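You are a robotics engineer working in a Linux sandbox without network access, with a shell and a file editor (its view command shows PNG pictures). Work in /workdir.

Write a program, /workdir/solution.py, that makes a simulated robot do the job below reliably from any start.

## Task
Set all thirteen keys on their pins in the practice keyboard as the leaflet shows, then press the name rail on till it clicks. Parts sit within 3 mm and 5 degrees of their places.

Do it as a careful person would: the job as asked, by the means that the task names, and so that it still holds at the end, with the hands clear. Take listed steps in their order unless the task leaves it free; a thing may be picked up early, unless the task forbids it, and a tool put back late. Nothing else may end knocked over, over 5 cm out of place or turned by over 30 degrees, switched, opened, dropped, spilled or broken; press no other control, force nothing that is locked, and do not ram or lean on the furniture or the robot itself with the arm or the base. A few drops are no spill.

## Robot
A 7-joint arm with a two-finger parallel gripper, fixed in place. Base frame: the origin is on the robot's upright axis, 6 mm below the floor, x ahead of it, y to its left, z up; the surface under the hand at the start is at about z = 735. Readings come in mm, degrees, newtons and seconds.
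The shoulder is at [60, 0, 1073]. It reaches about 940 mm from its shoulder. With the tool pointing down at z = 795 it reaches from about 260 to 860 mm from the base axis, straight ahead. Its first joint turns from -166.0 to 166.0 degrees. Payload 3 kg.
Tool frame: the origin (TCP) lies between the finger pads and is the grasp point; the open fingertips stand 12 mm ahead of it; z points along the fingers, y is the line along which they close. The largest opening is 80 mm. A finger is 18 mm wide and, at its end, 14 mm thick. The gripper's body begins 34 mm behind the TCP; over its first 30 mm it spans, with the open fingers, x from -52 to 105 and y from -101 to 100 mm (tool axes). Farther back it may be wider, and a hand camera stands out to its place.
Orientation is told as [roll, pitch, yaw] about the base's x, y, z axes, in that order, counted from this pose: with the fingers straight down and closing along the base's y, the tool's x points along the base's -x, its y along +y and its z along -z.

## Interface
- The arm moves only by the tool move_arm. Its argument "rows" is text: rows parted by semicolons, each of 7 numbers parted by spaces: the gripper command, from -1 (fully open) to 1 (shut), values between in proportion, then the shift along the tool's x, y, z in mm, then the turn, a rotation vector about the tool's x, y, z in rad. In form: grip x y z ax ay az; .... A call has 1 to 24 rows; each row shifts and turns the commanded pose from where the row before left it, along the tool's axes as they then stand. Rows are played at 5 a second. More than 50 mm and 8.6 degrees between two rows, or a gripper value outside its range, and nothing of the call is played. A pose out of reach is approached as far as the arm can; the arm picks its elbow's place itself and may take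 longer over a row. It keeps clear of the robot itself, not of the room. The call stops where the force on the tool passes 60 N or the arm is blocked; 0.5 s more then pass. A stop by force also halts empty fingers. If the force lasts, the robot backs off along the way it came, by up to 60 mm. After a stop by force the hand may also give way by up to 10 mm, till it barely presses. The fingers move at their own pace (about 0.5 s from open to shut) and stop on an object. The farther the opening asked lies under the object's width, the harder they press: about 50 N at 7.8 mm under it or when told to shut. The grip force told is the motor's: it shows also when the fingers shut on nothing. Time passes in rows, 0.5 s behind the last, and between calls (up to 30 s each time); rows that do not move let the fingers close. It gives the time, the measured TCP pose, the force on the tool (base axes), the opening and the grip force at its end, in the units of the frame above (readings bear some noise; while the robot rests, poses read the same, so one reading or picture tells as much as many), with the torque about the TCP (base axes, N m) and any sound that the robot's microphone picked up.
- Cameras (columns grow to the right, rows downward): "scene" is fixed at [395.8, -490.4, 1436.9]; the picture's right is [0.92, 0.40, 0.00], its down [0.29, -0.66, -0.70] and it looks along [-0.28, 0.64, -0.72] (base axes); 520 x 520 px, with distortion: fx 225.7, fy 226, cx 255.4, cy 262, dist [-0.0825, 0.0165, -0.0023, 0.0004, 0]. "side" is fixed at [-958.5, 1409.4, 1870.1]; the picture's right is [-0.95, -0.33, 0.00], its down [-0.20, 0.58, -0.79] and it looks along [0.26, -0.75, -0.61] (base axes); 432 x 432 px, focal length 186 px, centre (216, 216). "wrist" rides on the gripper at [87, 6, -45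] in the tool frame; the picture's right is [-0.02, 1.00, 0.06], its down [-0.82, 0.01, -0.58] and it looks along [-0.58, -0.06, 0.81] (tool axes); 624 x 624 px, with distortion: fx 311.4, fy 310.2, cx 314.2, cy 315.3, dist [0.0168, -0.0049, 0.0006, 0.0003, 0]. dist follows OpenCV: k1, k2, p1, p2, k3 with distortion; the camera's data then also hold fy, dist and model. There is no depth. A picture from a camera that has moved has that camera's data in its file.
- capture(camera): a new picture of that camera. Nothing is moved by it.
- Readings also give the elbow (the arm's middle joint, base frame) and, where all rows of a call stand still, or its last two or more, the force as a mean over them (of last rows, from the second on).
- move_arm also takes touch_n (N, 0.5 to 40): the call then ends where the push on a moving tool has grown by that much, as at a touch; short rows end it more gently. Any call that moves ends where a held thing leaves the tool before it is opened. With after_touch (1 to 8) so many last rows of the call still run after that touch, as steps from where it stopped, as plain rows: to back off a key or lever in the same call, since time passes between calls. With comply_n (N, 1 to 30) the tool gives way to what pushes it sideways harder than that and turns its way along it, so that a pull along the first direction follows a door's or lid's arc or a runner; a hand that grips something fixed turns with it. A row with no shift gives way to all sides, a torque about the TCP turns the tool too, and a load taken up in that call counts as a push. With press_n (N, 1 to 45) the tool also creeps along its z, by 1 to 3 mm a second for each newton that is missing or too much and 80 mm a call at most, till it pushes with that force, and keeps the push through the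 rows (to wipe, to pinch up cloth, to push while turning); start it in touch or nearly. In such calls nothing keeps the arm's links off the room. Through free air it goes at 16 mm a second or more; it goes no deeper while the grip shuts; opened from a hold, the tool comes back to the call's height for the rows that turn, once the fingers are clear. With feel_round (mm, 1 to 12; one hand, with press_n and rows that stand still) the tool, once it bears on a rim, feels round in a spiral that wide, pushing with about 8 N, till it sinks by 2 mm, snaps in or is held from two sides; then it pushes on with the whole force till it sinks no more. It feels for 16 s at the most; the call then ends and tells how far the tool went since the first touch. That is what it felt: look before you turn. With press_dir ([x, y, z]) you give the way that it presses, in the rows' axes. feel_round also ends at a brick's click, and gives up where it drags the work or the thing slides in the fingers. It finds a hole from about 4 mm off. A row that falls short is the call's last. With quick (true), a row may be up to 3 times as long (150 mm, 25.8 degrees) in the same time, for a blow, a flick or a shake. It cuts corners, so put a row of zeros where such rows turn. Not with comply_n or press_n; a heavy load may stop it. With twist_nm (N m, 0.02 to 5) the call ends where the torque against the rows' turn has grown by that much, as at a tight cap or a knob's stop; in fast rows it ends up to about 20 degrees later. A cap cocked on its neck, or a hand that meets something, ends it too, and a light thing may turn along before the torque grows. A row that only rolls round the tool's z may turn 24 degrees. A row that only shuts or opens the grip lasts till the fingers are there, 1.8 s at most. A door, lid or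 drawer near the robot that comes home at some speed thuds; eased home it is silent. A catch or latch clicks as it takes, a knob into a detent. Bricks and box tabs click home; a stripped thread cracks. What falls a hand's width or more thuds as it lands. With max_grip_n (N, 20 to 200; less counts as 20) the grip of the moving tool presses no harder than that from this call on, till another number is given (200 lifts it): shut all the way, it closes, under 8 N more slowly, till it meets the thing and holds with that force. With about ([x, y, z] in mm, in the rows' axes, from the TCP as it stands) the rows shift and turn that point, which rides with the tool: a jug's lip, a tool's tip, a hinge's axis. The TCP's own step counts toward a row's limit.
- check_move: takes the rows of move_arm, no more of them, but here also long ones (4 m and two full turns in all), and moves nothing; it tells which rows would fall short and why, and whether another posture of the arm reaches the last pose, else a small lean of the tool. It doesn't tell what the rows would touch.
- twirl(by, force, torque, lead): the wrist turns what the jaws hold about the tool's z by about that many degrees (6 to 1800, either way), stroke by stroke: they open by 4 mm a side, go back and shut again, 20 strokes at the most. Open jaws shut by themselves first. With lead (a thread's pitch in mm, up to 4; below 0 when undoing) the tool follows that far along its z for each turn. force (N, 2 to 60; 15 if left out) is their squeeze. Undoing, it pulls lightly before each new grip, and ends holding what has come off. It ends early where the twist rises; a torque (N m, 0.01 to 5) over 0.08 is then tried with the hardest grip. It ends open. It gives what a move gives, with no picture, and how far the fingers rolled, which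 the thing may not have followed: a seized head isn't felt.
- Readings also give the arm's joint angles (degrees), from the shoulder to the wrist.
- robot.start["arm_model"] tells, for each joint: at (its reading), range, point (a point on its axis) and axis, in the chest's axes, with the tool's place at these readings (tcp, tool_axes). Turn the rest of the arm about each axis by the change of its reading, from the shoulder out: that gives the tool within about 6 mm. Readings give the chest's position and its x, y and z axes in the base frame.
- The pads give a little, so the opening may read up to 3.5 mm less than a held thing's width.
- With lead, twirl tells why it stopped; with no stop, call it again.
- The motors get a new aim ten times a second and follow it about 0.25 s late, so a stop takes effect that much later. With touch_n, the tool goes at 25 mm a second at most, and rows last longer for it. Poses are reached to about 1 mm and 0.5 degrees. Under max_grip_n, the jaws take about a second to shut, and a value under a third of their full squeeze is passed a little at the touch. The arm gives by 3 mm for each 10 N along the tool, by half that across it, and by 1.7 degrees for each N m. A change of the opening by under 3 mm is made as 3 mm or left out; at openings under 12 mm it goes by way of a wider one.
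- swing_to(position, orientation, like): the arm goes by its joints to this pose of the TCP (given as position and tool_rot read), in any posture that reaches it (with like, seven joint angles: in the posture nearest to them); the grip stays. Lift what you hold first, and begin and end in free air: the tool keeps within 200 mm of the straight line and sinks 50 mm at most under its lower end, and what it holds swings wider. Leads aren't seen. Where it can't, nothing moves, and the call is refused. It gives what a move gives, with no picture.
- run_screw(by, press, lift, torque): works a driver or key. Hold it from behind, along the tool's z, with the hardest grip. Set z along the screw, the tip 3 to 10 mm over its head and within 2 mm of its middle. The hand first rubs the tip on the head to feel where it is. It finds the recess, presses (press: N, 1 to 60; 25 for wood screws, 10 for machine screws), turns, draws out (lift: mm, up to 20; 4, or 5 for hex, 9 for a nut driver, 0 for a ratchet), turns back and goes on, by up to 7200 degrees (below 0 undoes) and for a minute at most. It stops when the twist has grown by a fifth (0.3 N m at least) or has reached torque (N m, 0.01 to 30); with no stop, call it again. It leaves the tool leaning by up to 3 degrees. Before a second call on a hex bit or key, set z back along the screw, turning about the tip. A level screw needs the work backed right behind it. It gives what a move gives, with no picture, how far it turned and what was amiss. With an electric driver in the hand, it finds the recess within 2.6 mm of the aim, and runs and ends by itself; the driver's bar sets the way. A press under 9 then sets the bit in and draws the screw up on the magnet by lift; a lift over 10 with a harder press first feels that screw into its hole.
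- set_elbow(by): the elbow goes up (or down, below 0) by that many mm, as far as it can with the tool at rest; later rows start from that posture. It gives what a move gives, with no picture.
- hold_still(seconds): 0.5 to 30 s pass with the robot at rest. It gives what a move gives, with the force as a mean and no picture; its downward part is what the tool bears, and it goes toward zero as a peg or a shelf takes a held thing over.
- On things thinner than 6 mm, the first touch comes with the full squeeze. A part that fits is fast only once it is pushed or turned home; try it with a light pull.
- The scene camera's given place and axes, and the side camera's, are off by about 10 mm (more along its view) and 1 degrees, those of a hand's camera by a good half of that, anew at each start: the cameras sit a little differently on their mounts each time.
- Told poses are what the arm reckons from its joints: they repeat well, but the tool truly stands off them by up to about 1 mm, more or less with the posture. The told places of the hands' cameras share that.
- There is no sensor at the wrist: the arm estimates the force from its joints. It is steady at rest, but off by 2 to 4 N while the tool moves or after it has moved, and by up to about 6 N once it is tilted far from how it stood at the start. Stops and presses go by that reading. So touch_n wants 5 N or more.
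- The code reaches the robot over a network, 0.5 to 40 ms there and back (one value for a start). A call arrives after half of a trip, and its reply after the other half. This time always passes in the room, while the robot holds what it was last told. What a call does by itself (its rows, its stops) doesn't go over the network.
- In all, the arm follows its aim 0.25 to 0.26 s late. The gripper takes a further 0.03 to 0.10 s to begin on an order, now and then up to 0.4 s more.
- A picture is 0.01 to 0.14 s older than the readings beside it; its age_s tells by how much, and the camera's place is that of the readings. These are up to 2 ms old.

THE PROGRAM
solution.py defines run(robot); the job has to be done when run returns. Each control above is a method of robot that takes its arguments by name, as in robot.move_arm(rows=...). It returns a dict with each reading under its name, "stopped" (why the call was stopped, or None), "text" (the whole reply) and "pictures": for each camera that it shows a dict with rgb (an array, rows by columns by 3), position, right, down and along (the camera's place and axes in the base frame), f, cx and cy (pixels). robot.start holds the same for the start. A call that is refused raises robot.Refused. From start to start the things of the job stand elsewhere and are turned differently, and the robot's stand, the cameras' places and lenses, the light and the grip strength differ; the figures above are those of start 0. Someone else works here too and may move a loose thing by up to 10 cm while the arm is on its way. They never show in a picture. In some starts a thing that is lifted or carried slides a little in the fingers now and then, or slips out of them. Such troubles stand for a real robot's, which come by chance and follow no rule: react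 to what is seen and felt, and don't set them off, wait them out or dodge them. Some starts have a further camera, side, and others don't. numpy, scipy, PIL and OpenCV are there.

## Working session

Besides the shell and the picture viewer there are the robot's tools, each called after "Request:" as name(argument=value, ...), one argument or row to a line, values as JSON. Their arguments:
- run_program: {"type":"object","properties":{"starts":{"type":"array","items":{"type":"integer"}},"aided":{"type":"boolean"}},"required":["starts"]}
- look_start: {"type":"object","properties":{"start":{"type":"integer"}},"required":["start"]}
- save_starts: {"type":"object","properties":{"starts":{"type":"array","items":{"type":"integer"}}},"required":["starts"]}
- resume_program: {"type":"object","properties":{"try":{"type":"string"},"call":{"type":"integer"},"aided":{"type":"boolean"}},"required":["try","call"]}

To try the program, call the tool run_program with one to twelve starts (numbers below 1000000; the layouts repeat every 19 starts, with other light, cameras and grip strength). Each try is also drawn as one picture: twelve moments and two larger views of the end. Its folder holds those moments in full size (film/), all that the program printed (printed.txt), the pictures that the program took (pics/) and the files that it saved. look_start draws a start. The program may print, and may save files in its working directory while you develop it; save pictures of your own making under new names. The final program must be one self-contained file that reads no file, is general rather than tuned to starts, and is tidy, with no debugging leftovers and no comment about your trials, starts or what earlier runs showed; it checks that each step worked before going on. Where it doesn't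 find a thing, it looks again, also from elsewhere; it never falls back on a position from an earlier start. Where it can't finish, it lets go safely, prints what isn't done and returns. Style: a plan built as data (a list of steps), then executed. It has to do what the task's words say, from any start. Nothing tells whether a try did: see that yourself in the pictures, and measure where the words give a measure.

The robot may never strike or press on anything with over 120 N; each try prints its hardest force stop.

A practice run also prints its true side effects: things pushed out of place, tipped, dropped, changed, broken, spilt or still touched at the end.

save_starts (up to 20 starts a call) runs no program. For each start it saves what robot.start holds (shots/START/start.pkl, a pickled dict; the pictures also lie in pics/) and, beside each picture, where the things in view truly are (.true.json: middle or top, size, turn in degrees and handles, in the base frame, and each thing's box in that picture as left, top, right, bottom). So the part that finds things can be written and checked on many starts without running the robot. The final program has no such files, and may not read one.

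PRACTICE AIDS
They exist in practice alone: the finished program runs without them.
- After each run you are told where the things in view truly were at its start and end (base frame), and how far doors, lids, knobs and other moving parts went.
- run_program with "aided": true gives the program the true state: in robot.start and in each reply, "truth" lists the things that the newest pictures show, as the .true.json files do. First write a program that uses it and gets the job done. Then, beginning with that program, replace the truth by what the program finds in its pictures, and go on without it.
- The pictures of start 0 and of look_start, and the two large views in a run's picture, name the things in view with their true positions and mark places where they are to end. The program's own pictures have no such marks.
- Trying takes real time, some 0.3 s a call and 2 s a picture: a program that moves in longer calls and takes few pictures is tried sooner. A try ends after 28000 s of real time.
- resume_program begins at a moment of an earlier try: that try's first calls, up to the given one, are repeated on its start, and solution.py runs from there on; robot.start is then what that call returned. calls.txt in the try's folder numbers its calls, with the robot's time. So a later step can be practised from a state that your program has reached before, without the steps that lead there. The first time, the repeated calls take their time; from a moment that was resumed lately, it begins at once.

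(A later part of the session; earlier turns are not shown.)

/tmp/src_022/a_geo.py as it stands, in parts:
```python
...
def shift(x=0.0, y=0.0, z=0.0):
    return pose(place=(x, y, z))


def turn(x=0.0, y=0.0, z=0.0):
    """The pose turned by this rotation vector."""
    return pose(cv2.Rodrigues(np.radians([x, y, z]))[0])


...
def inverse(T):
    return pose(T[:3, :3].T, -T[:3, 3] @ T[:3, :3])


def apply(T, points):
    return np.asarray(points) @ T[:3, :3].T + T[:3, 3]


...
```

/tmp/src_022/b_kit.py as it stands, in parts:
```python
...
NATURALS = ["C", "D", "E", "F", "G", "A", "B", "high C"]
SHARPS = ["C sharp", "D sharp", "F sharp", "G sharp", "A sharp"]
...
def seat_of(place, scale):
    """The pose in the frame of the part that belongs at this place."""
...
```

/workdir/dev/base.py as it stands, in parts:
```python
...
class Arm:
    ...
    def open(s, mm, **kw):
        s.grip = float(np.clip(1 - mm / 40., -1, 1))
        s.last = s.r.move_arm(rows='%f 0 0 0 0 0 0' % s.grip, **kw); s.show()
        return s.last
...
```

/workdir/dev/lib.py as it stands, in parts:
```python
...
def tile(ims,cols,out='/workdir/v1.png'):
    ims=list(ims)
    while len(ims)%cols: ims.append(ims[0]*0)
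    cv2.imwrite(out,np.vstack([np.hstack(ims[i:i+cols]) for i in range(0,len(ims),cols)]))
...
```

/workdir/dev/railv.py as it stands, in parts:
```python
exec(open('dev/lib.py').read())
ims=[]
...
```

Request:
run_program(
  starts=[100,101,102,103,104,105,106,107,108,109,110,111],
  aided=false,
)

```text
start 100: the program ran to its end; ended at 1220 s after 775 calls; force stops 0; side effects: none; picture: runs/023_start100/film.png
truly, at the start (base frame, mm): key frame middle [274.0, 562.0, 780.0], turned -43.0 degrees; red dot key middle [458.0, 387.0, 756.0], turned -43.0 degrees; orange dot key middle [50.0, 764.0, 756.0], turned -43.0 degrees; yellow dot key middle [138.0, 664.0, 756.0], turned -38.0 degrees; green dot key middle [395.0, 463.0, 756.0], turned 140.0 degrees; teal dot key middle [559.0, 294.0, 756.0], turned -43.0 degrees; blue dot key middle [494.0, 353.0, 756.0], turned -43.0 degrees; purple dot key middle [-16.0, 825.0, 756.0], turned -43.0 degrees; wide red dot key middle [85.0, 732.0, 756.0], turned -43.0 degrees; sharp key middle [119.0, 702.0, 762.0], turned 137.0 degrees; sharp key middle [426.0, 418.0, 762.0], turned 144.0 degrees; sharp key middle [18.0, 795.0, 762.0], turned -43.0 degrees; sharp key middle [527.0, 325.0, 762.0], turned -43.0 degrees; sharp key middle [156.0, 436.0, 762.0], turned 48.0 degrees; name rail middle [343.0, 238.0, 756.0], turned 148.0 degrees; keyboard project board middle [249.0, 535.0, 741.0], turned -43.0 degrees
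truly, at the end (base frame, mm): key frame middle [275.0, 562.0, 780.0], turned -43.0 degrees; red dot key middle [218.0, 621.0, 786.0], turned -43.0 degrees; orange dot key middle [235.0, 606.0, 786.0], turned -43.0 degrees; yellow dot key middle [252.0, 590.0, 786.0], turned -43.0 degrees; green dot key middle [269.0, 574.0, 786.0], turned -43.0 degrees; teal dot key middle [286.0, 558.0, 786.0], turned -43.0 degrees; blue dot key middle [303.0, 542.0, 786.0], turned -43.0 degrees; purple dot key middle [321.0, 527.0, 786.0], turned -43.0 degrees; wide red dot key middle [338.0, 511.0, 786.0], turned -43.0 degrees; sharp key middle [332.0, 551.0, 792.0], turned -43.0 degrees; sharp key middle [312.0, 569.0, 792.0], turned -42.0 degrees; sharp key middle [263.0, 615.0, 792.0], turned -43.0 degrees; sharp key middle [292.0, 587.0, 792.0], turned -43.0 degrees; sharp key middle [242.0, 634.0, 792.0], turned -43.0 degrees; name rail middle [304.0, 595.0, 815.0], turned 137.0 degrees; keyboard project board middle [249.0, 535.0, 741.0], turned -43.0 degrees
F: the arm stopped: stopped in row 5: the held thing left the tool; the commanded pose is now the measured one
D sharp: the arm stopped: stopped in row 5: the held thing left the tool; the commanded pose is now the measured one
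A sharp: the arm stopped: stopped in row 19: the held thing left the tool; the commanded pose is now the measured one

start 101: the program ran to its end; ended at 756 s after 494 calls; force stops 0; side effects: none; picture: runs/023_start101/film.png
truly, at the start (base frame, mm): key frame middle [379.0, 468.0, 765.0], turned -57.0 degrees; red dot key middle [532.0, 250.0, 742.0], turned -56.0 degrees; orange dot key middle [220.0, 711.0, 742.0], turned -56.0 degrees; yellow dot key middle [285.0, 587.0, 742.0], turned -59.0 degrees; green dot key middle [472.0, 331.0, 742.0], turned -63.0 degrees; teal dot key middle [608.0, 137.0, 742.0], turned -56.0 degrees; blue dot key middle [559.0, 210.0, 742.0], turned -56.0 degrees; purple dot key middle [170.0, 785.0, 742.0], turned -56.0 degrees; wide red dot key middle [247.0, 672.0, 742.0], turned -56.0 degrees; sharp key middle [273.0, 635.0, 748.0], turned 124.0 degrees; sharp key middle [507.0, 288.0, 748.0], turned 124.0 degrees; sharp key middle [196.0, 749.0, 748.0], turned -56.0 degrees; sharp key middle [584.0, 174.0, 748.0], turned -56.0 degrees; sharp key middle [246.0, 332.0, 748.0], turned 43.0 degrees; name rail middle [396.0, 150.0, 745.0], turned -40.0 degrees
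truly, at the end (base frame, mm): key frame middle [380.0, 468.0, 765.0], turned -57.0 degrees; red dot key middle [340.0, 538.0, 771.0], turned -57.0 degrees; orange dot key middle [352.0, 519.0, 771.0], turned -57.0 degrees; yellow dot key middle [364.0, 500.0, 771.0], turned -57.0 degrees; green dot key middle [377.0, 480.0, 771.0], turned -57.0 degrees; teal dot key middle [389.0, 461.0, 771.0], turned -57.0 degrees; blue dot key middle [403.0, 442.0, 771.0], turned -57.0 degrees; purple dot key middle [415.0, 422.0, 771.0], turned -57.0 degrees; wide red dot key middle [427.0, 403.0, 771.0], turned -57.0 degrees; sharp key middle [366.0, 544.0, 777.0], turned -57.0 degrees; sharp key middle [417.0, 465.0, 777.0], turned -57.0 degrees; sharp key middle [381.0, 521.0, 777.0], turned -57.0 degrees; sharp key middle [431.0, 442.0, 777.0], turned -57.0 degrees; sharp key middle [402.0, 486.0, 777.0], turned -58.0 degrees; name rail middle [416.0, 492.0, 800.0], turned -57.0 degrees; keyboard project board middle [361.0, 442.0, 727.0], turned -56.0 degrees

start 102: the program ran to its end; ended at 797 s after 500 calls; force stops 0; side effects: none; picture: runs/023_start102/film.png
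truly, at the start (base frame, mm): key frame middle [362.0, 449.0, 770.0], turned -55.0 degrees; red dot key middle [520.0, 252.0, 747.0], turned -52.0 degrees; orange dot key middle [165.0, 714.0, 747.0], turned 128.0 degrees; yellow dot key middle [364.0, 150.0, 747.0], turned 34.0 degrees; green dot key middle [254.0, 577.0, 747.0], turned 130.0 degrees; teal dot key middle [607.0, 138.0, 747.0], turned -52.0 degrees; blue dot key middle [476.0, 326.0, 747.0], turned -55.0 degrees; purple dot key middle [107.0, 789.0, 747.0], turned -52.0 degrees; wide red dot key middle [194.0, 675.0, 747.0], turned -52.0 degrees; sharp key middle [220.0, 635.0, 752.0], turned 127.0 degrees; sharp key middle [492.0, 290.0, 752.0], turned -52.0 degrees; sharp key middle [136.0, 753.0, 752.0], turned -52.0 degrees; sharp key middle [580.0, 176.0, 752.0], turned -52.0 degrees; sharp key middle [195.0, 398.0, 752.0], turned 43.0 degrees; name rail middle [552.0, 211.0, 750.0], turned 38.0 degrees
truly, at the end (base frame, mm): key frame middle [362.0, 449.0, 770.0], turned -55.0 degrees; red dot key middle [321.0, 516.0, 775.0], turned -55.0 degrees; orange dot key middle [334.0, 497.0, 775.0], turned -55.0 degrees; yellow dot key middle [347.0, 479.0, 775.0], turned -55.0 degrees; green dot key middle [359.0, 461.0, 775.0], turned -55.0 degrees; teal dot key middle [372.0, 443.0, 775.0], turned -55.0 degrees; blue dot key middle [385.0, 424.0, 775.0], turned -55.0 degrees; purple dot key middle [398.0, 405.0, 775.0], turned -55.0 degrees; wide red dot key middle [411.0, 388.0, 775.0], turned -55.0 degrees; sharp key middle [362.0, 501.0, 781.0], turned -55.0 degrees; sharp key middle [346.0, 523.0, 781.0], turned -55.0 degrees; sharp key middle [414.0, 427.0, 781.0], turned -55.0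 degrees; sharp key middle [384.0, 469.0, 781.0], turned -55.0 degrees; sharp key middle [399.0, 447.0, 781.0], turned -55.0 degrees; name rail middle [397.0, 473.0, 803.0], turned 125.0 degrees; keyboard project board middle [330.0, 443.0, 732.0], turned -52.0 degrees
D sharp: the arm stopped: stopped in row 18: the held thing left the tool; the commanded pose is now the measured one

start 103: the program ran to its end; ended at 934 s after 613 calls; force stops 0; side effects: none; picture: runs/023_start103/film.png
truly, at the start (base frame, mm): key frame middle [397.0, 537.0, 761.0], turned -42.0 degrees; red dot key middle [573.0, 336.0, 739.0], turned -48.0 degrees; orange dot key middle [204.0, 743.0, 739.0], turned -48.0 degrees; yellow dot key middle [503.0, 393.0, 739.0], turned 131.0 degrees; green dot key middle [302.0, 634.0, 739.0], turned -46.0 degrees; teal dot key middle [664.0, 236.0, 739.0], turned -48.0 degrees; blue dot key middle [606.0, 300.0, 739.0], turned -48.0 degrees; purple dot key middle [144.0, 809.0, 739.0], turned -48.0 degrees; wide red dot key middle [235.0, 709.0, 739.0], turned -48.0 degrees; sharp key middle [267.0, 657.0, 745.0], turned 128.0 degrees; sharp key middle [532.0, 362.0, 745.0], turned 129.0 degrees; sharp key middle [175.0, 777.0, 745.0], turned -48.0 degrees; sharp key middle [635.0, 269.0, 745.0], turned -48.0 degrees; sharp key middle [177.0, 491.0, 745.0], turned -153.0 degrees; name rail middle [537.0, 148.0, 739.0], turned -38.0 degrees; keyboard project board middle [380.0, 500.0, 724.0], turned -48.0 degrees
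truly, at the end (base frame, mm): key frame middle [397.0, 537.0, 761.0], turned -42.0 degrees; red dot key middle [343.0, 592.0, 767.0], turned -42.0 degrees; orange dot key middle [359.0, 577.0, 767.0], turned -42.0 degrees; yellow dot key middle [376.0, 563.0, 767.0], turned -42.0 degrees; green dot key middle [392.0, 548.0, 767.0], turned -42.0 degrees; teal dot key middle [408.0, 534.0, 767.0], turned -42.0 degrees; blue dot key middle [425.0, 519.0, 767.0], turned -42.0 degrees; purple dot key middle [441.0, 504.0, 767.0], turned -42.0 degrees; wide red dot key middle [457.0, 490.0, 767.0], turned -42.0 degrees; sharp key middle [386.0, 587.0, 773.0], turned -42.0 degrees; sharp key middle [365.0, 604.0, 773.0], turned -42.0 degrees; sharp key middle [432.0, 544.0, 773.0], turned -42.0 degrees; sharp key middle [414.0, 561.0, 773.0], turned -42.0 degrees; sharp key middle [451.0, 527.0, 773.0], turned -42.0 degrees; name rail middle [425.0, 568.0, 794.0], turned -42.0 degrees; keyboard project board middle [380.0, 501.0, 724.0], turned -48.0 degrees
C: the arm stopped: stopped in row 3: the held thing left the tool; the commanded pose is now the measured one

start 104: the program ran to its end; ended at 738 s after 473 calls; force stops 0; side effects: none; picture: runs/023_start104/film.png
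truly, at the start (base frame, mm): key frame middle [541.0, 66.0, 771.0], turned -103.0 degrees; red dot key middle [500.0, -180.0, 748.0], turned -98.0 degrees; orange dot key middle [575.0, 373.0, 748.0], turned -98.0 degrees; yellow dot key middle [515.0, -99.0, 748.0], turned 77.0 degrees; green dot key middle [564.0, 221.0, 748.0], turned 81.0 degrees; teal dot key middle [486.0, -382.0, 745.0], turned -112.0 degrees; blue dot key middle [493.0, -229.0, 748.0], turned -98.0 degrees; purple dot key middle [542.0, 546.0, 740.0], turned -93.0 degrees; wide red dot key middle [569.0, 326.0, 748.0], turned -98.0 degrees; sharp key middle [552.0, 267.0, 754.0], turned 81.0 degrees; sharp key middle [493.0, -133.0, 754.0], turned 82.0 degrees; sharp key middle [583.0, 418.0, 754.0], turned -98.0 degrees; sharp key middle [488.0, -272.0, 754.0], turned -98.0 degrees; sharp key middle [403.0, 221.0, 754.0], turned -9.0 degrees; name rail middle [349.0, -149.0, 751.0], turned 90.0 degrees; keyboard project board middle [500.0, 78.0, 734.0], turned -98.0 degrees
truly, at the end (base frame, mm): key frame middle [542.0, 66.0, 771.0], turned -103.0 degrees; red dot key middle [563.0, 142.0, 777.0], turned -103.0 degrees; orange dot key middle [559.0, 120.0, 777.0], turned -103.0 degrees; yellow dot key middle [552.0, 98.0, 777.0], turned -103.0 degrees; green dot key middle [548.0, 76.0, 777.0], turned -103.0 degrees; teal dot key middle [543.0, 54.0, 777.0], turned -103.0 degrees; blue dot key middle [538.0, 32.0, 777.0], turned -103.0 degrees; purple dot key middle [533.0, 10.0, 777.0], turned -103.0 degrees; wide red dot key middle [528.0, -11.0, 777.0], turned -103.0 degrees; sharp key middle [579.0, 101.0, 783.0], turned -103.0 degrees; sharp key middle [564.0, 37.0,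 783.0], turned -104.0 degrees; sharp key middle [587.0, 127.0, 783.0], turned -104.0 degrees; sharp key middle [570.0, 63.0, 783.0], turned -103.0 degrees; sharp key middle [559.0, 12.0, 783.0], turned -103.0 degrees; name rail middle [583.0, 56.0, 805.0], turned -103.0 degrees; keyboard project board middle [501.0, 78.0, 734.0], turned -98.0 degrees

start 105: the program ran to its end; ended at 825 s after 530 calls; force stops 0; side effects: none; picture: runs/023_start105/film.png
truly, at the start (base frame, mm): key frame middle [517.0, 322.0, 776.0], turned -70.0 degrees; red dot key middle [587.0, 60.0, 752.0], turned -77.0 degrees; orange dot key middle [460.0, 615.0, 752.0], turned -77.0 degrees; yellow dot key middle [550.0, 145.0, 752.0], turned 96.0 degrees; green dot key middle [493.0, 490.0, 752.0], turned 98.0 degrees; teal dot key middle [618.0, -77.0, 752.0], turned -77.0 degrees; blue dot key middle [598.0, 11.0, 752.0], turned -77.0 degrees; purple dot key middle [440.0, 705.0, 752.0], turned -77.0 degrees; wide red dot key middle [471.0, 568.0, 752.0], turned -77.0 degrees; sharp key middle [482.0, 523.0, 758.0], turned 103.0 degrees; sharp key middle [569.0, 116.0, 758.0], turned 95.0 degrees; sharp key middle [451.0, 661.0, 758.0], turned -77.0 degrees; sharp key middle [609.0, -32.0, 758.0], turned -77.0 degrees; sharp key middle [345.0, 289.0, 758.0], turned 18.0 degrees; name rail middle [443.0, -47.0, 752.0], turned 88.0 degrees; keyboard project board middle [496.0, 307.0, 737.0], turned -77.0 degrees
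truly, at the end (base frame, mm): key frame middle [517.0, 322.0, 776.0], turned -70.0 degrees; red dot key middle [494.0, 400.0, 782.0], turned -70.0 degrees; orange dot key middle [502.0, 379.0, 782.0], turned -70.0 degrees; yellow dot key middle [509.0, 356.0, 782.0], turned -70.0 degrees; green dot key middle [517.0, 335.0, 782.0], turned -70.0 degrees; teal dot key middle [525.0, 313.0, 782.0], turned -71.0 degrees; blue dot key middle [533.0, 291.0, 782.0], turned -70.0 degrees; purple dot key middle [541.0, 269.0, 782.0], turned -70.0 degrees; wide red dot key middle [548.0, 247.0, 782.0], turned -70.0 degrees; sharp key middle [562.0, 285.0, 788.0], turned -70.0 degrees; sharp key middle [553.0, 310.0, 788.0], turned -71.0 degrees; sharp key middle [545.0, 336.0, 788.0], turned -70.0 degrees; sharp key middle [521.0, 400.0, 788.0], turned -71.0 degrees; sharp key middle [531.0, 374.0, 788.0], turned -71.0 degrees; name rail middle [558.0, 337.0, 811.0], turned 110.0 degrees; keyboard project board middle [496.0, 307.0, 737.0], turned -77.0 degrees

start 106: the program ran to its end; ended at 816 s after 531 calls; force stops 0; side effects: none; picture: runs/023_start106/film.png
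truly, at the start (base frame, mm): key frame middle [368.0, 406.0, 773.0], turned -63.0 degrees; red dot key middle [486.0, 192.0, 750.0], turned -60.0 degrees; orange dot key middle [260.0, 554.0, 750.0], turned -55.0 degrees; yellow dot key middle [418.0, 260.0, 750.0], turned 114.0 degrees; green dot key middle [194.0, 692.0, 750.0], turned 120.0 degrees; teal dot key middle [557.0, 70.0, 750.0], turned -60.0 degrees; blue dot key middle [511.0, 148.0, 750.0], turned -60.0 degrees; purple dot key middle [148.0, 770.0, 750.0], turned -60.0 degrees; wide red dot key middle [220.0, 648.0, 750.0], turned -60.0 degrees; sharp key middle [244.0, 608.0, 756.0], turned -60.0 degrees; sharp key middle [449.0, 241.0, 756.0], turned 110.0 degrees; sharp key middle [172.0, 731.0, 756.0], turned -60.0 degrees; sharp key middle [535.0, 110.0, 756.0], turned -60.0 degrees; sharp key middle [195.0, 309.0, 756.0], turned 25.0 degrees; name rail middle [346.0, 91.0, 750.0], turned -47.0 degrees
truly, at the end (base frame, mm): key frame middle [368.0, 406.0, 773.0], turned -63.0 degrees; red dot key middle [337.0, 477.0, 778.0], turned -63.0 degrees; orange dot key middle [347.0, 458.0, 778.0], turned -63.0 degrees; yellow dot key middle [357.0, 438.0, 778.0], turned -63.0 degrees; green dot key middle [366.0, 418.0, 778.0], turned -63.0 degrees; teal dot key middle [376.0, 398.0, 778.0], turned -63.0 degrees; blue dot key middle [386.0, 379.0, 778.0], turned -63.0 degrees; purple dot key middle [396.0, 359.0, 778.0], turned -63.0 degrees; wide red dot key middle [406.0, 339.0, 778.0], turned -64.0 degrees; sharp key middle [363.0, 480.0, 784.0], turned -63.0 degrees; sharp key middle [374.0, 456.0, 784.0], turned -63.0 degrees; sharp key middle [391.0, 421.0, 784.0], turned -64.0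 degrees; sharp key middle [403.0, 399.0, 784.0], turned -64.0 degrees; sharp key middle [414.0, 377.0, 784.0], turned -63.0 degrees; name rail middle [405.0, 425.0, 806.0], turned -63.0 degrees; keyboard project board middle [323.0, 402.0, 736.0], turned -60.0 degrees

start 107: the program ran to its end; ended at 832 s after 537 calls; force stops 0; side effects: none; picture: runs/023_start107/film.png
truly, at the start (base frame, mm): key frame middle [302.0, 413.0, 779.0], turned -56.0 degrees; red dot key middle [480.0, 219.0, 755.0], turned -52.0 degrees; orange dot key middle [143.0, 651.0, 755.0], turned -52.0 degrees; yellow dot key middle [425.0, 288.0, 755.0], turned 128.0 degrees; green dot key middle [245.0, 550.0, 755.0], turned 120.0 degrees; teal dot key middle [623.0, 2.0, 747.0], turned -28.0 degrees; blue dot key middle [509.0, 181.0, 755.0], turned -52.0 degrees; purple dot key middle [89.0, 720.0, 755.0], turned -52.0 degrees; wide red dot key middle [171.0, 614.0, 755.0], turned -52.0 degrees; sharp key middle [197.0, 564.0, 761.0], turned 119.0 degrees; sharp key middle [462.0, 262.0, 761.0], turned 133.0 degrees; sharp key middle [116.0, 686.0, 761.0], turned -52.0 degrees; sharp key middle [536.0, 148.0, 761.0], turned -52.0 degrees; sharp key middle [188.0, 280.0, 761.0], turned 26.0 degrees; name rail middle [357.0, 112.0, 758.0], turned 125.0 degrees; keyboard project board middle [298.0, 395.0, 740.0], turned -52.0 degrees
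truly, at the end (base frame, mm): key frame middle [302.0, 413.0, 779.0], turned -56.0 degrees; red dot key middle [261.0, 482.0, 784.0], turned -56.0 degrees; orange dot key middle [274.0, 463.0, 784.0], turned -56.0 degrees; yellow dot key middle [287.0, 444.0, 784.0], turned -56.0 degrees; green dot key middle [299.0, 425.0, 784.0], turned -56.0 degrees; teal dot key middle [312.0, 406.0, 784.0], turned -56.0 degrees; blue dot key middle [325.0, 387.0, 784.0], turned -56.0 degrees; purple dot key middle [337.0, 368.0, 784.0], turned -56.0 degrees; wide red dot key middle [350.0, 350.0, 784.0], turned -56.0 degrees; sharp key middle [324.0, 432.0, 790.0], turned -57.0 degrees; sharp key middle [340.0, 411.0, 790.0], turned -56.0 degrees; sharp key middle [302.0, 465.0, 790.0], turned -56.0 degrees; sharp key middle [286.0, 488.0, 790.0], turned -56.0 degrees; sharp key middle [353.0, 389.0, 790.0], turned -56.0 degrees; name rail middle [338.0, 437.0, 813.0], turned 124.0 degrees; keyboard project board middle [298.0, 395.0, 740.0], turned -52.0 degrees

start 108: the program ran to its end; ended at 749 s after 492 calls; force stops 0; side effects: none; picture: runs/023_start108/film.png
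truly, at the start (base frame, mm): key frame middle [527.0, 354.0, 769.0], turned -66.0 degrees; red dot key middle [596.0, 101.0, 745.0], turned -78.0 degrees; orange dot key middle [472.0, 662.0, 745.0], turned -78.0 degrees; yellow dot key middle [607.0, 52.0, 745.0], turned -77.0 degrees; green dot key middle [433.0, 45.0, 745.0], turned 13.0 degrees; teal dot key middle [627.0, -37.0, 745.0], turned -78.0 degrees; blue dot key middle [585.0, 194.0, 745.0], turned -73.0 degrees; purple dot key middle [452.0, 752.0, 745.0], turned -78.0 degrees; wide red dot key middle [482.0, 614.0, 745.0], turned -78.0 degrees; sharp key middle [493.0, 569.0, 751.0], turned 102.0 degrees; sharp key middle [595.0, 158.0, 751.0], turned 107.0 degrees; sharp key middle [463.0, 707.0, 751.0], turned -78.0 degrees; sharp key middle [618.0, 8.0, 751.0], turned -78.0 degrees; sharp key middle [364.0, 296.0, 751.0], turned 14.0 degrees; name rail middle [494.0, 530.0, 748.0], turned 14.0 degrees; keyboard project board middle [508.0, 350.0, 730.0], turned -78.0 degrees
truly, at the end (base frame, mm): key frame middle [527.0, 354.0, 769.0], turned -66.0 degrees; red dot key middle [498.0, 429.0, 775.0], turned -66.0 degrees; orange dot key middle [507.0, 408.0, 775.0], turned -66.0 degrees; yellow dot key middle [517.0, 387.0, 775.0], turned -66.0 degrees; green dot key middle [527.0, 366.0, 775.0], turned -66.0 degrees; teal dot key middle [536.0, 345.0, 775.0], turned -66.0 degrees; blue dot key middle [545.0, 324.0, 775.0], turned -66.0 degrees; purple dot key middle [556.0, 303.0, 775.0], turned -65.0 degrees; wide red dot key middle [564.0, 281.0, 775.0], turned -66.0 degrees; sharp key middle [574.0, 320.0, 781.0], turned -66.0 degrees; sharp key middle [525.0, 431.0, 781.0], turned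 -66.0 degrees; sharp key middle [564.0, 345.0, 781.0], turned -66.0 degrees; sharp key middle [554.0, 369.0, 781.0], turned -66.0 degrees; sharp key middle [536.0, 406.0, 781.0], turned -66.0 degrees; name rail middle [567.0, 372.0, 803.0], turned 114.0 degrees; keyboard project board middle [508.0, 350.0, 730.0], turned -78.0 degrees
F sharp: the arm stopped: stopped in row 3: the held thing left the tool; the commanded pose is now the measured one

start 109: the program ran to its end; ended at 888 s after 557 calls; force stops 0; side effects: none; picture: runs/023_start109/film.png
truly, at the start (base frame, mm): key frame middle [669.0, 22.0, 776.0], turned -98.0 degrees; red dot key middle [625.0, -221.0, 753.0], turned -98.0 degrees; orange dot key middle [703.0, 324.0, 753.0], turned -98.0 degrees; yellow dot key middle [671.0, 191.0, 753.0], turned 77.0 degrees; green dot key middle [636.0, -123.0, 753.0], turned -97.0 degrees; teal dot key middle [579.0, -436.0, 745.0], turned -90.0 degrees; blue dot key middle [618.0, -269.0, 753.0], turned -98.0 degrees; purple dot key middle [471.0, -206.0, 753.0], turned 8.0 degrees; wide red dot key middle [697.0, 278.0, 753.0], turned -98.0 degrees; sharp key middle [695.0, 222.0, 759.0], turned 80.0 degrees; sharp key middle [648.0, -173.0, 759.0], turned -93.0 degrees; sharp key middle [710.0, 368.0, 759.0], turned -98.0 degrees; sharp key middle [613.0, -311.0, 759.0], turned -98.0 degrees; sharp key middle [493.0, 68.0, 759.0], turned -11.0 degrees; name rail middle [557.0, 340.0, 756.0], turned 80.0 degrees
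truly, at the end (base frame, mm): key frame middle [670.0, 22.0, 776.0], turned -98.0 degrees; red dot key middle [685.0, 99.0, 782.0], turned -98.0 degrees; orange dot key middle [681.0, 77.0, 782.0], turned -98.0 degrees; yellow dot key middle [678.0, 55.0, 782.0], turned -98.0 degrees; green dot key middle [676.0, 33.0, 782.0], turned -98.0 degrees; teal dot key middle [672.0, 10.0, 782.0], turned -98.0 degrees; blue dot key middle [669.0, -13.0, 782.0], turned -98.0 degrees; purple dot key middle [666.0, -34.0, 782.0], turned -98.0 degrees; wide red dot key middle [663.0, -57.0, 782.0], turned -98.0 degrees; sharp key middle [708.0, 87.0, 788.0], turned -98.0 degrees; sharp key middle [699.0, 21.0, 788.0], turned -98.0 degrees; sharp key middle [705.0, 60.0, 788.0], turned -98.0 degrees; sharp key middle [695.0, -4.0, 788.0], turned -98.0 degrees; sharp key middle [692.0, -30.0, 788.0], turned -98.0 degrees; name rail middle [712.0, 16.0, 810.0], turned -98.0 degrees; keyboard project board middle [628.0, 33.0, 738.0], turned -98.0 degrees

start 110: the program ran to its end; ended at 891 s after 580 calls; force stops 0; side effects: none; picture: runs/023_start110/film.png
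truly, at the start (base frame, mm): key frame middle [499.0, 300.0, 783.0], turned -72.0 degrees; red dot key middle [573.0, 57.0, 759.0], turned -76.0 degrees; orange dot key middle [436.0, 587.0, 759.0], turned -76.0 degrees; yellow dot key middle [423.0, -4.0, 759.0], turned 12.0 degrees; green dot key middle [489.0, 451.0, 759.0], turned -77.0 degrees; teal dot key middle [659.0, -142.0, 750.0], turned -82.0 degrees; blue dot key middle [585.0, 10.0, 759.0], turned -76.0 degrees; purple dot key middle [414.0, 673.0, 759.0], turned -76.0 degrees; wide red dot key middle [448.0, 542.0, 759.0], turned -76.0 degrees; sharp key middle [459.0, 486.0, 765.0], turned 99.0 degrees; sharp key middle [550.0, 109.0, 765.0], turned -76.0 degrees; sharp key middle [426.0, 631.0, 765.0], turned -76.0 degrees; sharp key middle [597.0, -31.0, 765.0], turned -76.0 degrees; sharp key middle [292.0, 319.0, 765.0], turned 14.0 degrees; name rail middle [555.0, 157.0, 762.0], turned -163.0 degrees
truly, at the end (base frame, mm): key frame middle [499.0, 300.0, 783.0], turned -72.0 degrees; red dot key middle [478.0, 379.0, 788.0], turned -72.0 degrees; orange dot key middle [485.0, 357.0, 788.0], turned -72.0 degrees; yellow dot key middle [492.0, 335.0, 788.0], turned -71.0 degrees; green dot key middle [500.0, 313.0, 788.0], turned -72.0 degrees; teal dot key middle [507.0, 291.0, 788.0], turned -72.0 degrees; blue dot key middle [514.0, 269.0, 788.0], turned -72.0 degrees; purple dot key middle [521.0, 247.0, 788.0], turned -71.0 degrees; wide red dot key middle [529.0, 224.0, 788.0], turned -72.0 degrees; sharp key middle [514.0, 352.0, 794.0], turned -72.0 degrees; sharp key middle [527.0, 313.0, 794.0], turned -72.0 degrees; sharp key middle [506.0, 378.0, 794.0], turned -72.0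 degrees; sharp key middle [535.0, 288.0, 794.0], turned -71.0 degrees; sharp key middle [543.0, 263.0, 794.0], turned -71.0 degrees; name rail middle [541.0, 314.0, 817.0], turned 108.0 degrees; keyboard project board middle [477.0, 291.0, 744.0], turned -76.0 degrees
E: E is no longer where it was
A sharp: the arm stopped: stopped in row 3: the held thing left the tool; the commanded pose is now the measured one

start 111: the program ran to its end; ended at 858 s after 544 calls; force stops 0; side effects: none; picture: runs/023_start111/film.png
truly, at the start (base frame, mm): key frame middle [311.0, 515.0, 780.0], turned -53.0 degrees; red dot key middle [479.0, 307.0, 756.0], turned -52.0 degrees; orange dot key middle [137.0, 752.0, 756.0], turned -52.0 degrees; yellow dot key middle [439.0, 384.0, 756.0], turned 125.0 degrees; green dot key middle [227.0, 657.0, 756.0], turned 119.0 degrees; teal dot key middle [563.0, 197.0, 756.0], turned -52.0 degrees; blue dot key middle [509.0, 267.0, 756.0], turned -52.0 degrees; purple dot key middle [81.0, 824.0, 756.0], turned -52.0 degrees; wide red dot key middle [166.0, 714.0, 756.0], turned -52.0 degrees; sharp key middle [194.0, 679.0, 762.0], turned 128.0 degrees; sharp key middle [450.0, 359.0, 762.0], turned 121.0 degrees; sharp key middle [109.0, 789.0, 762.0], turned -52.0 degrees; sharp key middle [537.0, 233.0, 762.0], turned -52.0 degrees; sharp key middle [193.0, 384.0, 762.0], turned 32.0 degrees; name rail middle [327.0, 185.0, 756.0], turned -44.0 degrees; keyboard project board middle [296.0, 490.0, 741.0], turned -52.0 degrees
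truly, at the end (base frame, mm): key frame middle [311.0, 515.0, 780.0], turned -53.0 degrees; red dot key middle [267.0, 582.0, 786.0], turned -53.0 degrees; orange dot key middle [280.0, 564.0, 786.0], turned -53.0 degrees; yellow dot key middle [294.0, 545.0, 786.0], turned -53.0 degrees; green dot key middle [308.0, 527.0, 786.0], turned -53.0 degrees; teal dot key middle [322.0, 508.0, 786.0], turned -53.0 degrees; blue dot key middle [336.0, 490.0, 786.0], turned -53.0 degrees; purple dot key middle [350.0, 471.0, 786.0], turned -53.0 degrees; wide red dot key middle [364.0, 453.0, 786.0], turned -53.0 degrees; sharp key middle [293.0, 590.0, 792.0], turned -53.0 degrees; sharp key middle [309.0, 568.0, 792.0], turned -53.0 degrees; sharp key middle [333.0, 536.0, 792.0], turned -53.0 degrees; sharp key middle [365.0, 493.0, 792.0], turned -53.0 degrees; sharp key middle [349.0, 515.0, 792.0], turned -53.0 degrees; name rail middle [346.0, 541.0, 815.0], turned 127.0 degrees; keyboard project board middle [296.0, 490.0, 741.0], turned -52.0 degrees
```

```bash
cd /workdir; ls runs/023_start100 runs/023_start100/film; head -c 600 runs/023_start100/calls.txt; tail -n 3 runs/023_start100/calls.txt | cut -c1-200; grep -c -i "snap\|click" runs/023_*/calls.txt
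```

```text
runs/023_start100:
calls.txt
film
film.png
pics
printed.txt
solution.py

runs/023_start100/film:
00_0s.png
01_38s.png
02_74s.png
03_130s.png
04_194s.png
05_274s.png
06_392s.png
07_546s.png
08_755s.png
09_916s.png
10_1076s.png
11_1220s.png
1 1.9 s move_arm
2 2.9 s move_arm
3 2.9 s capture
4 5.5 s move_arm
5 6.5 s swing_to
6 7.2 s move_arm
7 8.1 s move_arm
8 8.1 s capture
9 10.8 s move_arm
10 11.7 s move_arm
11 11.7 s capture
12 14.2 s move_arm
13 15.1 s move_arm
14 15.1 s capture
15 17.7 s move_arm
16 18.6 s move_arm
17 18.6 s capture
18 23.9 s move_arm
19 24.9 s move_arm
20 24.9 s capture
21 27.8 s move_arm
22 28.7 s move_arm
23 28.7 s capture
24 31.4 s move_arm
25 32.3 s move_arm
26 32.3 s capture
27 34.6 s move_arm
28 35.5 s move_arm
29 35.5 s capture
30 38.1 s move_arm
31 39.0 s move_arm
32 39.1 s capture
33 41.1 s move_arm
773 1217.7 s move_arm
774 1217.7 s capture
775 1219.6 s move_arm
runs/023_start100/calls.txt:0
runs/023_start101/calls.txt:0
runs/023_start102/calls.txt:0
runs/023_start103/calls.txt:0
runs/023_start104/calls.txt:0
runs/023_start105/calls.txt:0
runs/023_start106/calls.txt:0
runs/023_start107/calls.txt:0
runs/023_start108/calls.txt:0
runs/023_start109/calls.txt:0
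runs/023_start110/calls.txt:0
runs/023_start111/calls.txt:0
```

View /workdir/runs/023_start100/film.png

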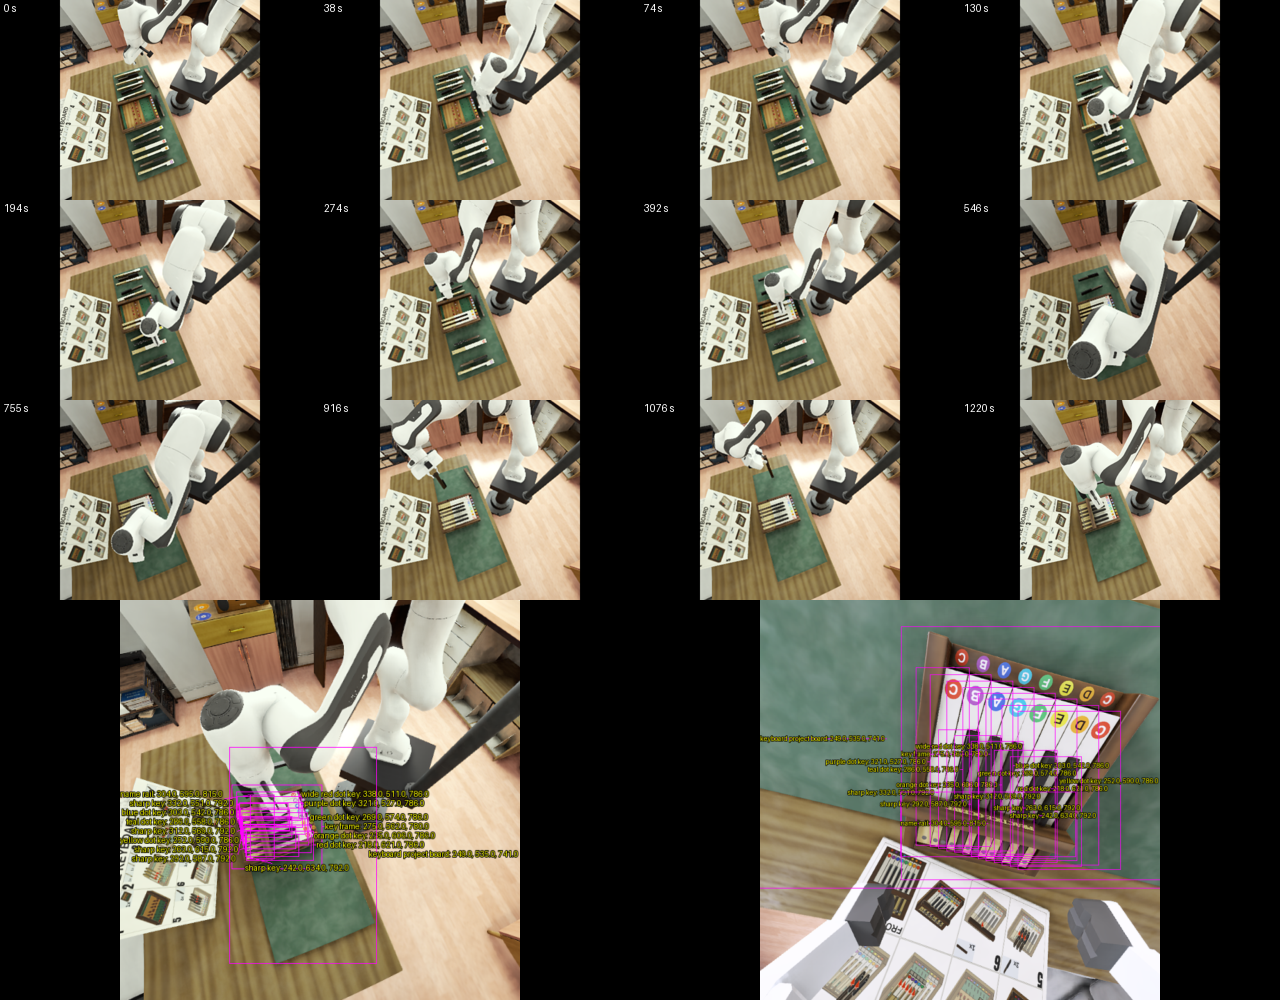

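```bash
cd /workdir && cat > dev/meas.py <<'E'
exec(open('dev/lib.py').read())
for line in open(sys.argv[1]):
    if not line.strip(): continue
    n,rest=line.split(':'); g=[list(map(float,x.split())) for x in rest.split(';')]
    fr=g[0]; P=np.array(g[1:])
    def res(x):
        L=apply(inverse(shift(*fr[:3])@turn(z=fr[3]+x[0])@shift(z=-35*x[1])),P)
        L[8:13]=L[8:13][np.argsort(L[8:13,0])]
        return L-np.array([seat_of(p,x[1])[:3,3] for p in NATURALS+SHARPS+['rail']])
    x=least_squares(lambda x:res(x).ravel(),[0,1],bounds=([-.5,.85],[.5,1.1])).x
    r=res(x);d=np.linalg.norm(r,axis=1)
    print(n,'scale %.3f'%x[1],'worst %.1f mm'%d.max(),(NATURALS+SHARPS+['rail'])[d.argmax()],r[d.argmax()].round(1),'rail',r[-1].round(1))
E
cat > dev/end023.txt <<'E'
100: 275 562 780 -43; 218 621 786;235 606 786;252 590 786;269 574 786;286 558 786;303 542 786;321 527 786;338 511 786;332 551 792;312 569 792;263 615 792;292 587 792;242 634 792;304 595 815
101: 380 468 765 -57; 340 538 771;352 519 771;364 500 771;377 480 771;389 461 771;403 442 771;415 422 771;427 403 771;366 544 777;417 465 777;381 521 777;431 442 777;402 486 777;416 492 800
102: 362 449 770 -55; 321 516 775;334 497 775;347 479 775;359 461 775;372 443 775;385 424 775;398 405 775;411 388 775;362 501 781;346 523 781;414 427 781;384 469 781;399 447 781;397 473 803
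103: 397 537 761 -42; 343 592 767;359 577 767;376 563 767;392 548 767;408 534 767;425 519 767;441 504 767;457 490 767;386 587 773;365 604 773;432 544 773;414 561 773;451 527 773;425 568 794
104: 542 66 771 -103; 563 142 777;559 120 777;552 98 777;548 76 777;543 54 777;538 32 777;533 10 777;528 -11 777;579 101 783;564 37 783;587 127 783;570 63 783;559 12 783;583 56 805
105: 517 322 776 -70; 494 400 782;502 379 782;509 356 782;517 335 782;525 313 782;533 291 782;541 269 782;548 247 782;562 285 788;553 310 788;545 336 788;521 400 788;531 374 788;558 337 811
106: 368 406 773 -63; 337 477 778;347 458 778;357 438 778;366 418 778;376 398 778;386 379 778;396 359 778;406 339 778;363 480 784;374 456 784;391 421 784;403 399 784;414 377 784;405 425 806
107: 302 413 779 -56; 261 482 784;274 463 784;287 444 784;299 425 784;312 406 784;325 387 784;337 368 784;350 350 784;324 432 790;340 411 790;302 465 790;286 488 790;353 389 790;338 437 813
108: 527 354 769 -66; 498 429 775;507 408 775;517 387 775;527 366 775;536 345 775;545 324 775;556 303 775;564 281 775;574 320 781;525 431 781;564 345 781;554 369 781;536 406 781;567 372 803
109: 670 22 776 -98; 685 99 782;681 77 782;678 55 782;676 33 782;672 10 782;669 -13 782;666 -34 782;663 -57 782;708 87 788;699 21 788;705 60 788;695 -4 788;692 -30 788;712 16 810
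110: 499 300 783 -72; 478 379 788;485 357 788;492 335 788;500 313 788;507 291 788;514 269 788;521 247 788;529 224 788;514 352 794;527 313 794;506 378 794;535 288 794;543 263 794;541 314 817
111: 311 515 780 -53; 267 582 786;280 564 786;294 545 786;308 527 786;322 508 786;336 490 786;350 471 786;364 453 786;293 590 792;309 568 792;333 536 792;365 493 792;349 515 792;346 541 815
E
python3 dev/meas.py dev/end023.txt
cat > dev/ends.py <<'E'
exec(open('dev/lib.py').read())
ims=[]
for r in sys.argv[1:]:
    f=sorted(glob.glob(r+'/pics/*_wrist.png'),key=lambda f:int(f.split('/')[-1].split('_')[0]))[-1]
    im=cv2.resize(cv2.imread(f)[::-1,::-1][120:560,80:560],(320,293),interpolation=cv2.INTER_AREA)
    cv2.putText(im,r.split('_')[-1]+' '+f.split('/')[-1][:4],(5,15),0,.5,(0,0,255),1); ims.append(im)
tile(ims,4)
E
python3 dev/ends.py runs/023_*
```

```text
100 scale 0.997 worst 1.6 mm B [-1.   1.3  0. ] rail [-0.9  0.5  1.1]
101 scale 0.982 worst 1.8 mm rail [-0.6  0.5  1.6] rail [-0.6  0.5  1.6]
102 scale 0.957 worst 1.7 mm high C [-0.7  1.4 -0.7] rail [0.4 0.8 0.5]
103 scale 0.941 worst 1.9 mm high C [-1.3  1.3  0.4] rail [0.1 0.8 1. ]
104 scale 0.960 worst 1.5 mm rail [0.4 0.5 1.4] rail [0.4 0.5 1.4]
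105 scale 0.994 worst 1.3 mm rail [-0.4  0.4  1.2] rail [-0.4  0.4  1.2]
106 scale 0.938 worst 1.4 mm rail [-0.4  0.8  1.1] rail [-0.4  0.8  1.1]
107 scale 0.970 worst 1.5 mm rail [0.2 1.1 1. ] rail [0.2 1.1 1. ]
108 scale 0.987 worst 1.8 mm B [0.4 1.7 0.1] rail [-0.1  0.9  0.4]
109 scale 0.961 worst 1.5 mm rail [0.1 0.6 1.3] rail [0.1 0.6 1.3]
110 scale 0.991 worst 1.6 mm C sharp [ 0.2  1.3 -0.9] rail [-0.2  1.2  0.3]
111 scale 0.988 worst 1.6 mm C [1.3 0.9 0.1] rail [0.1 0.6 1.4]
```

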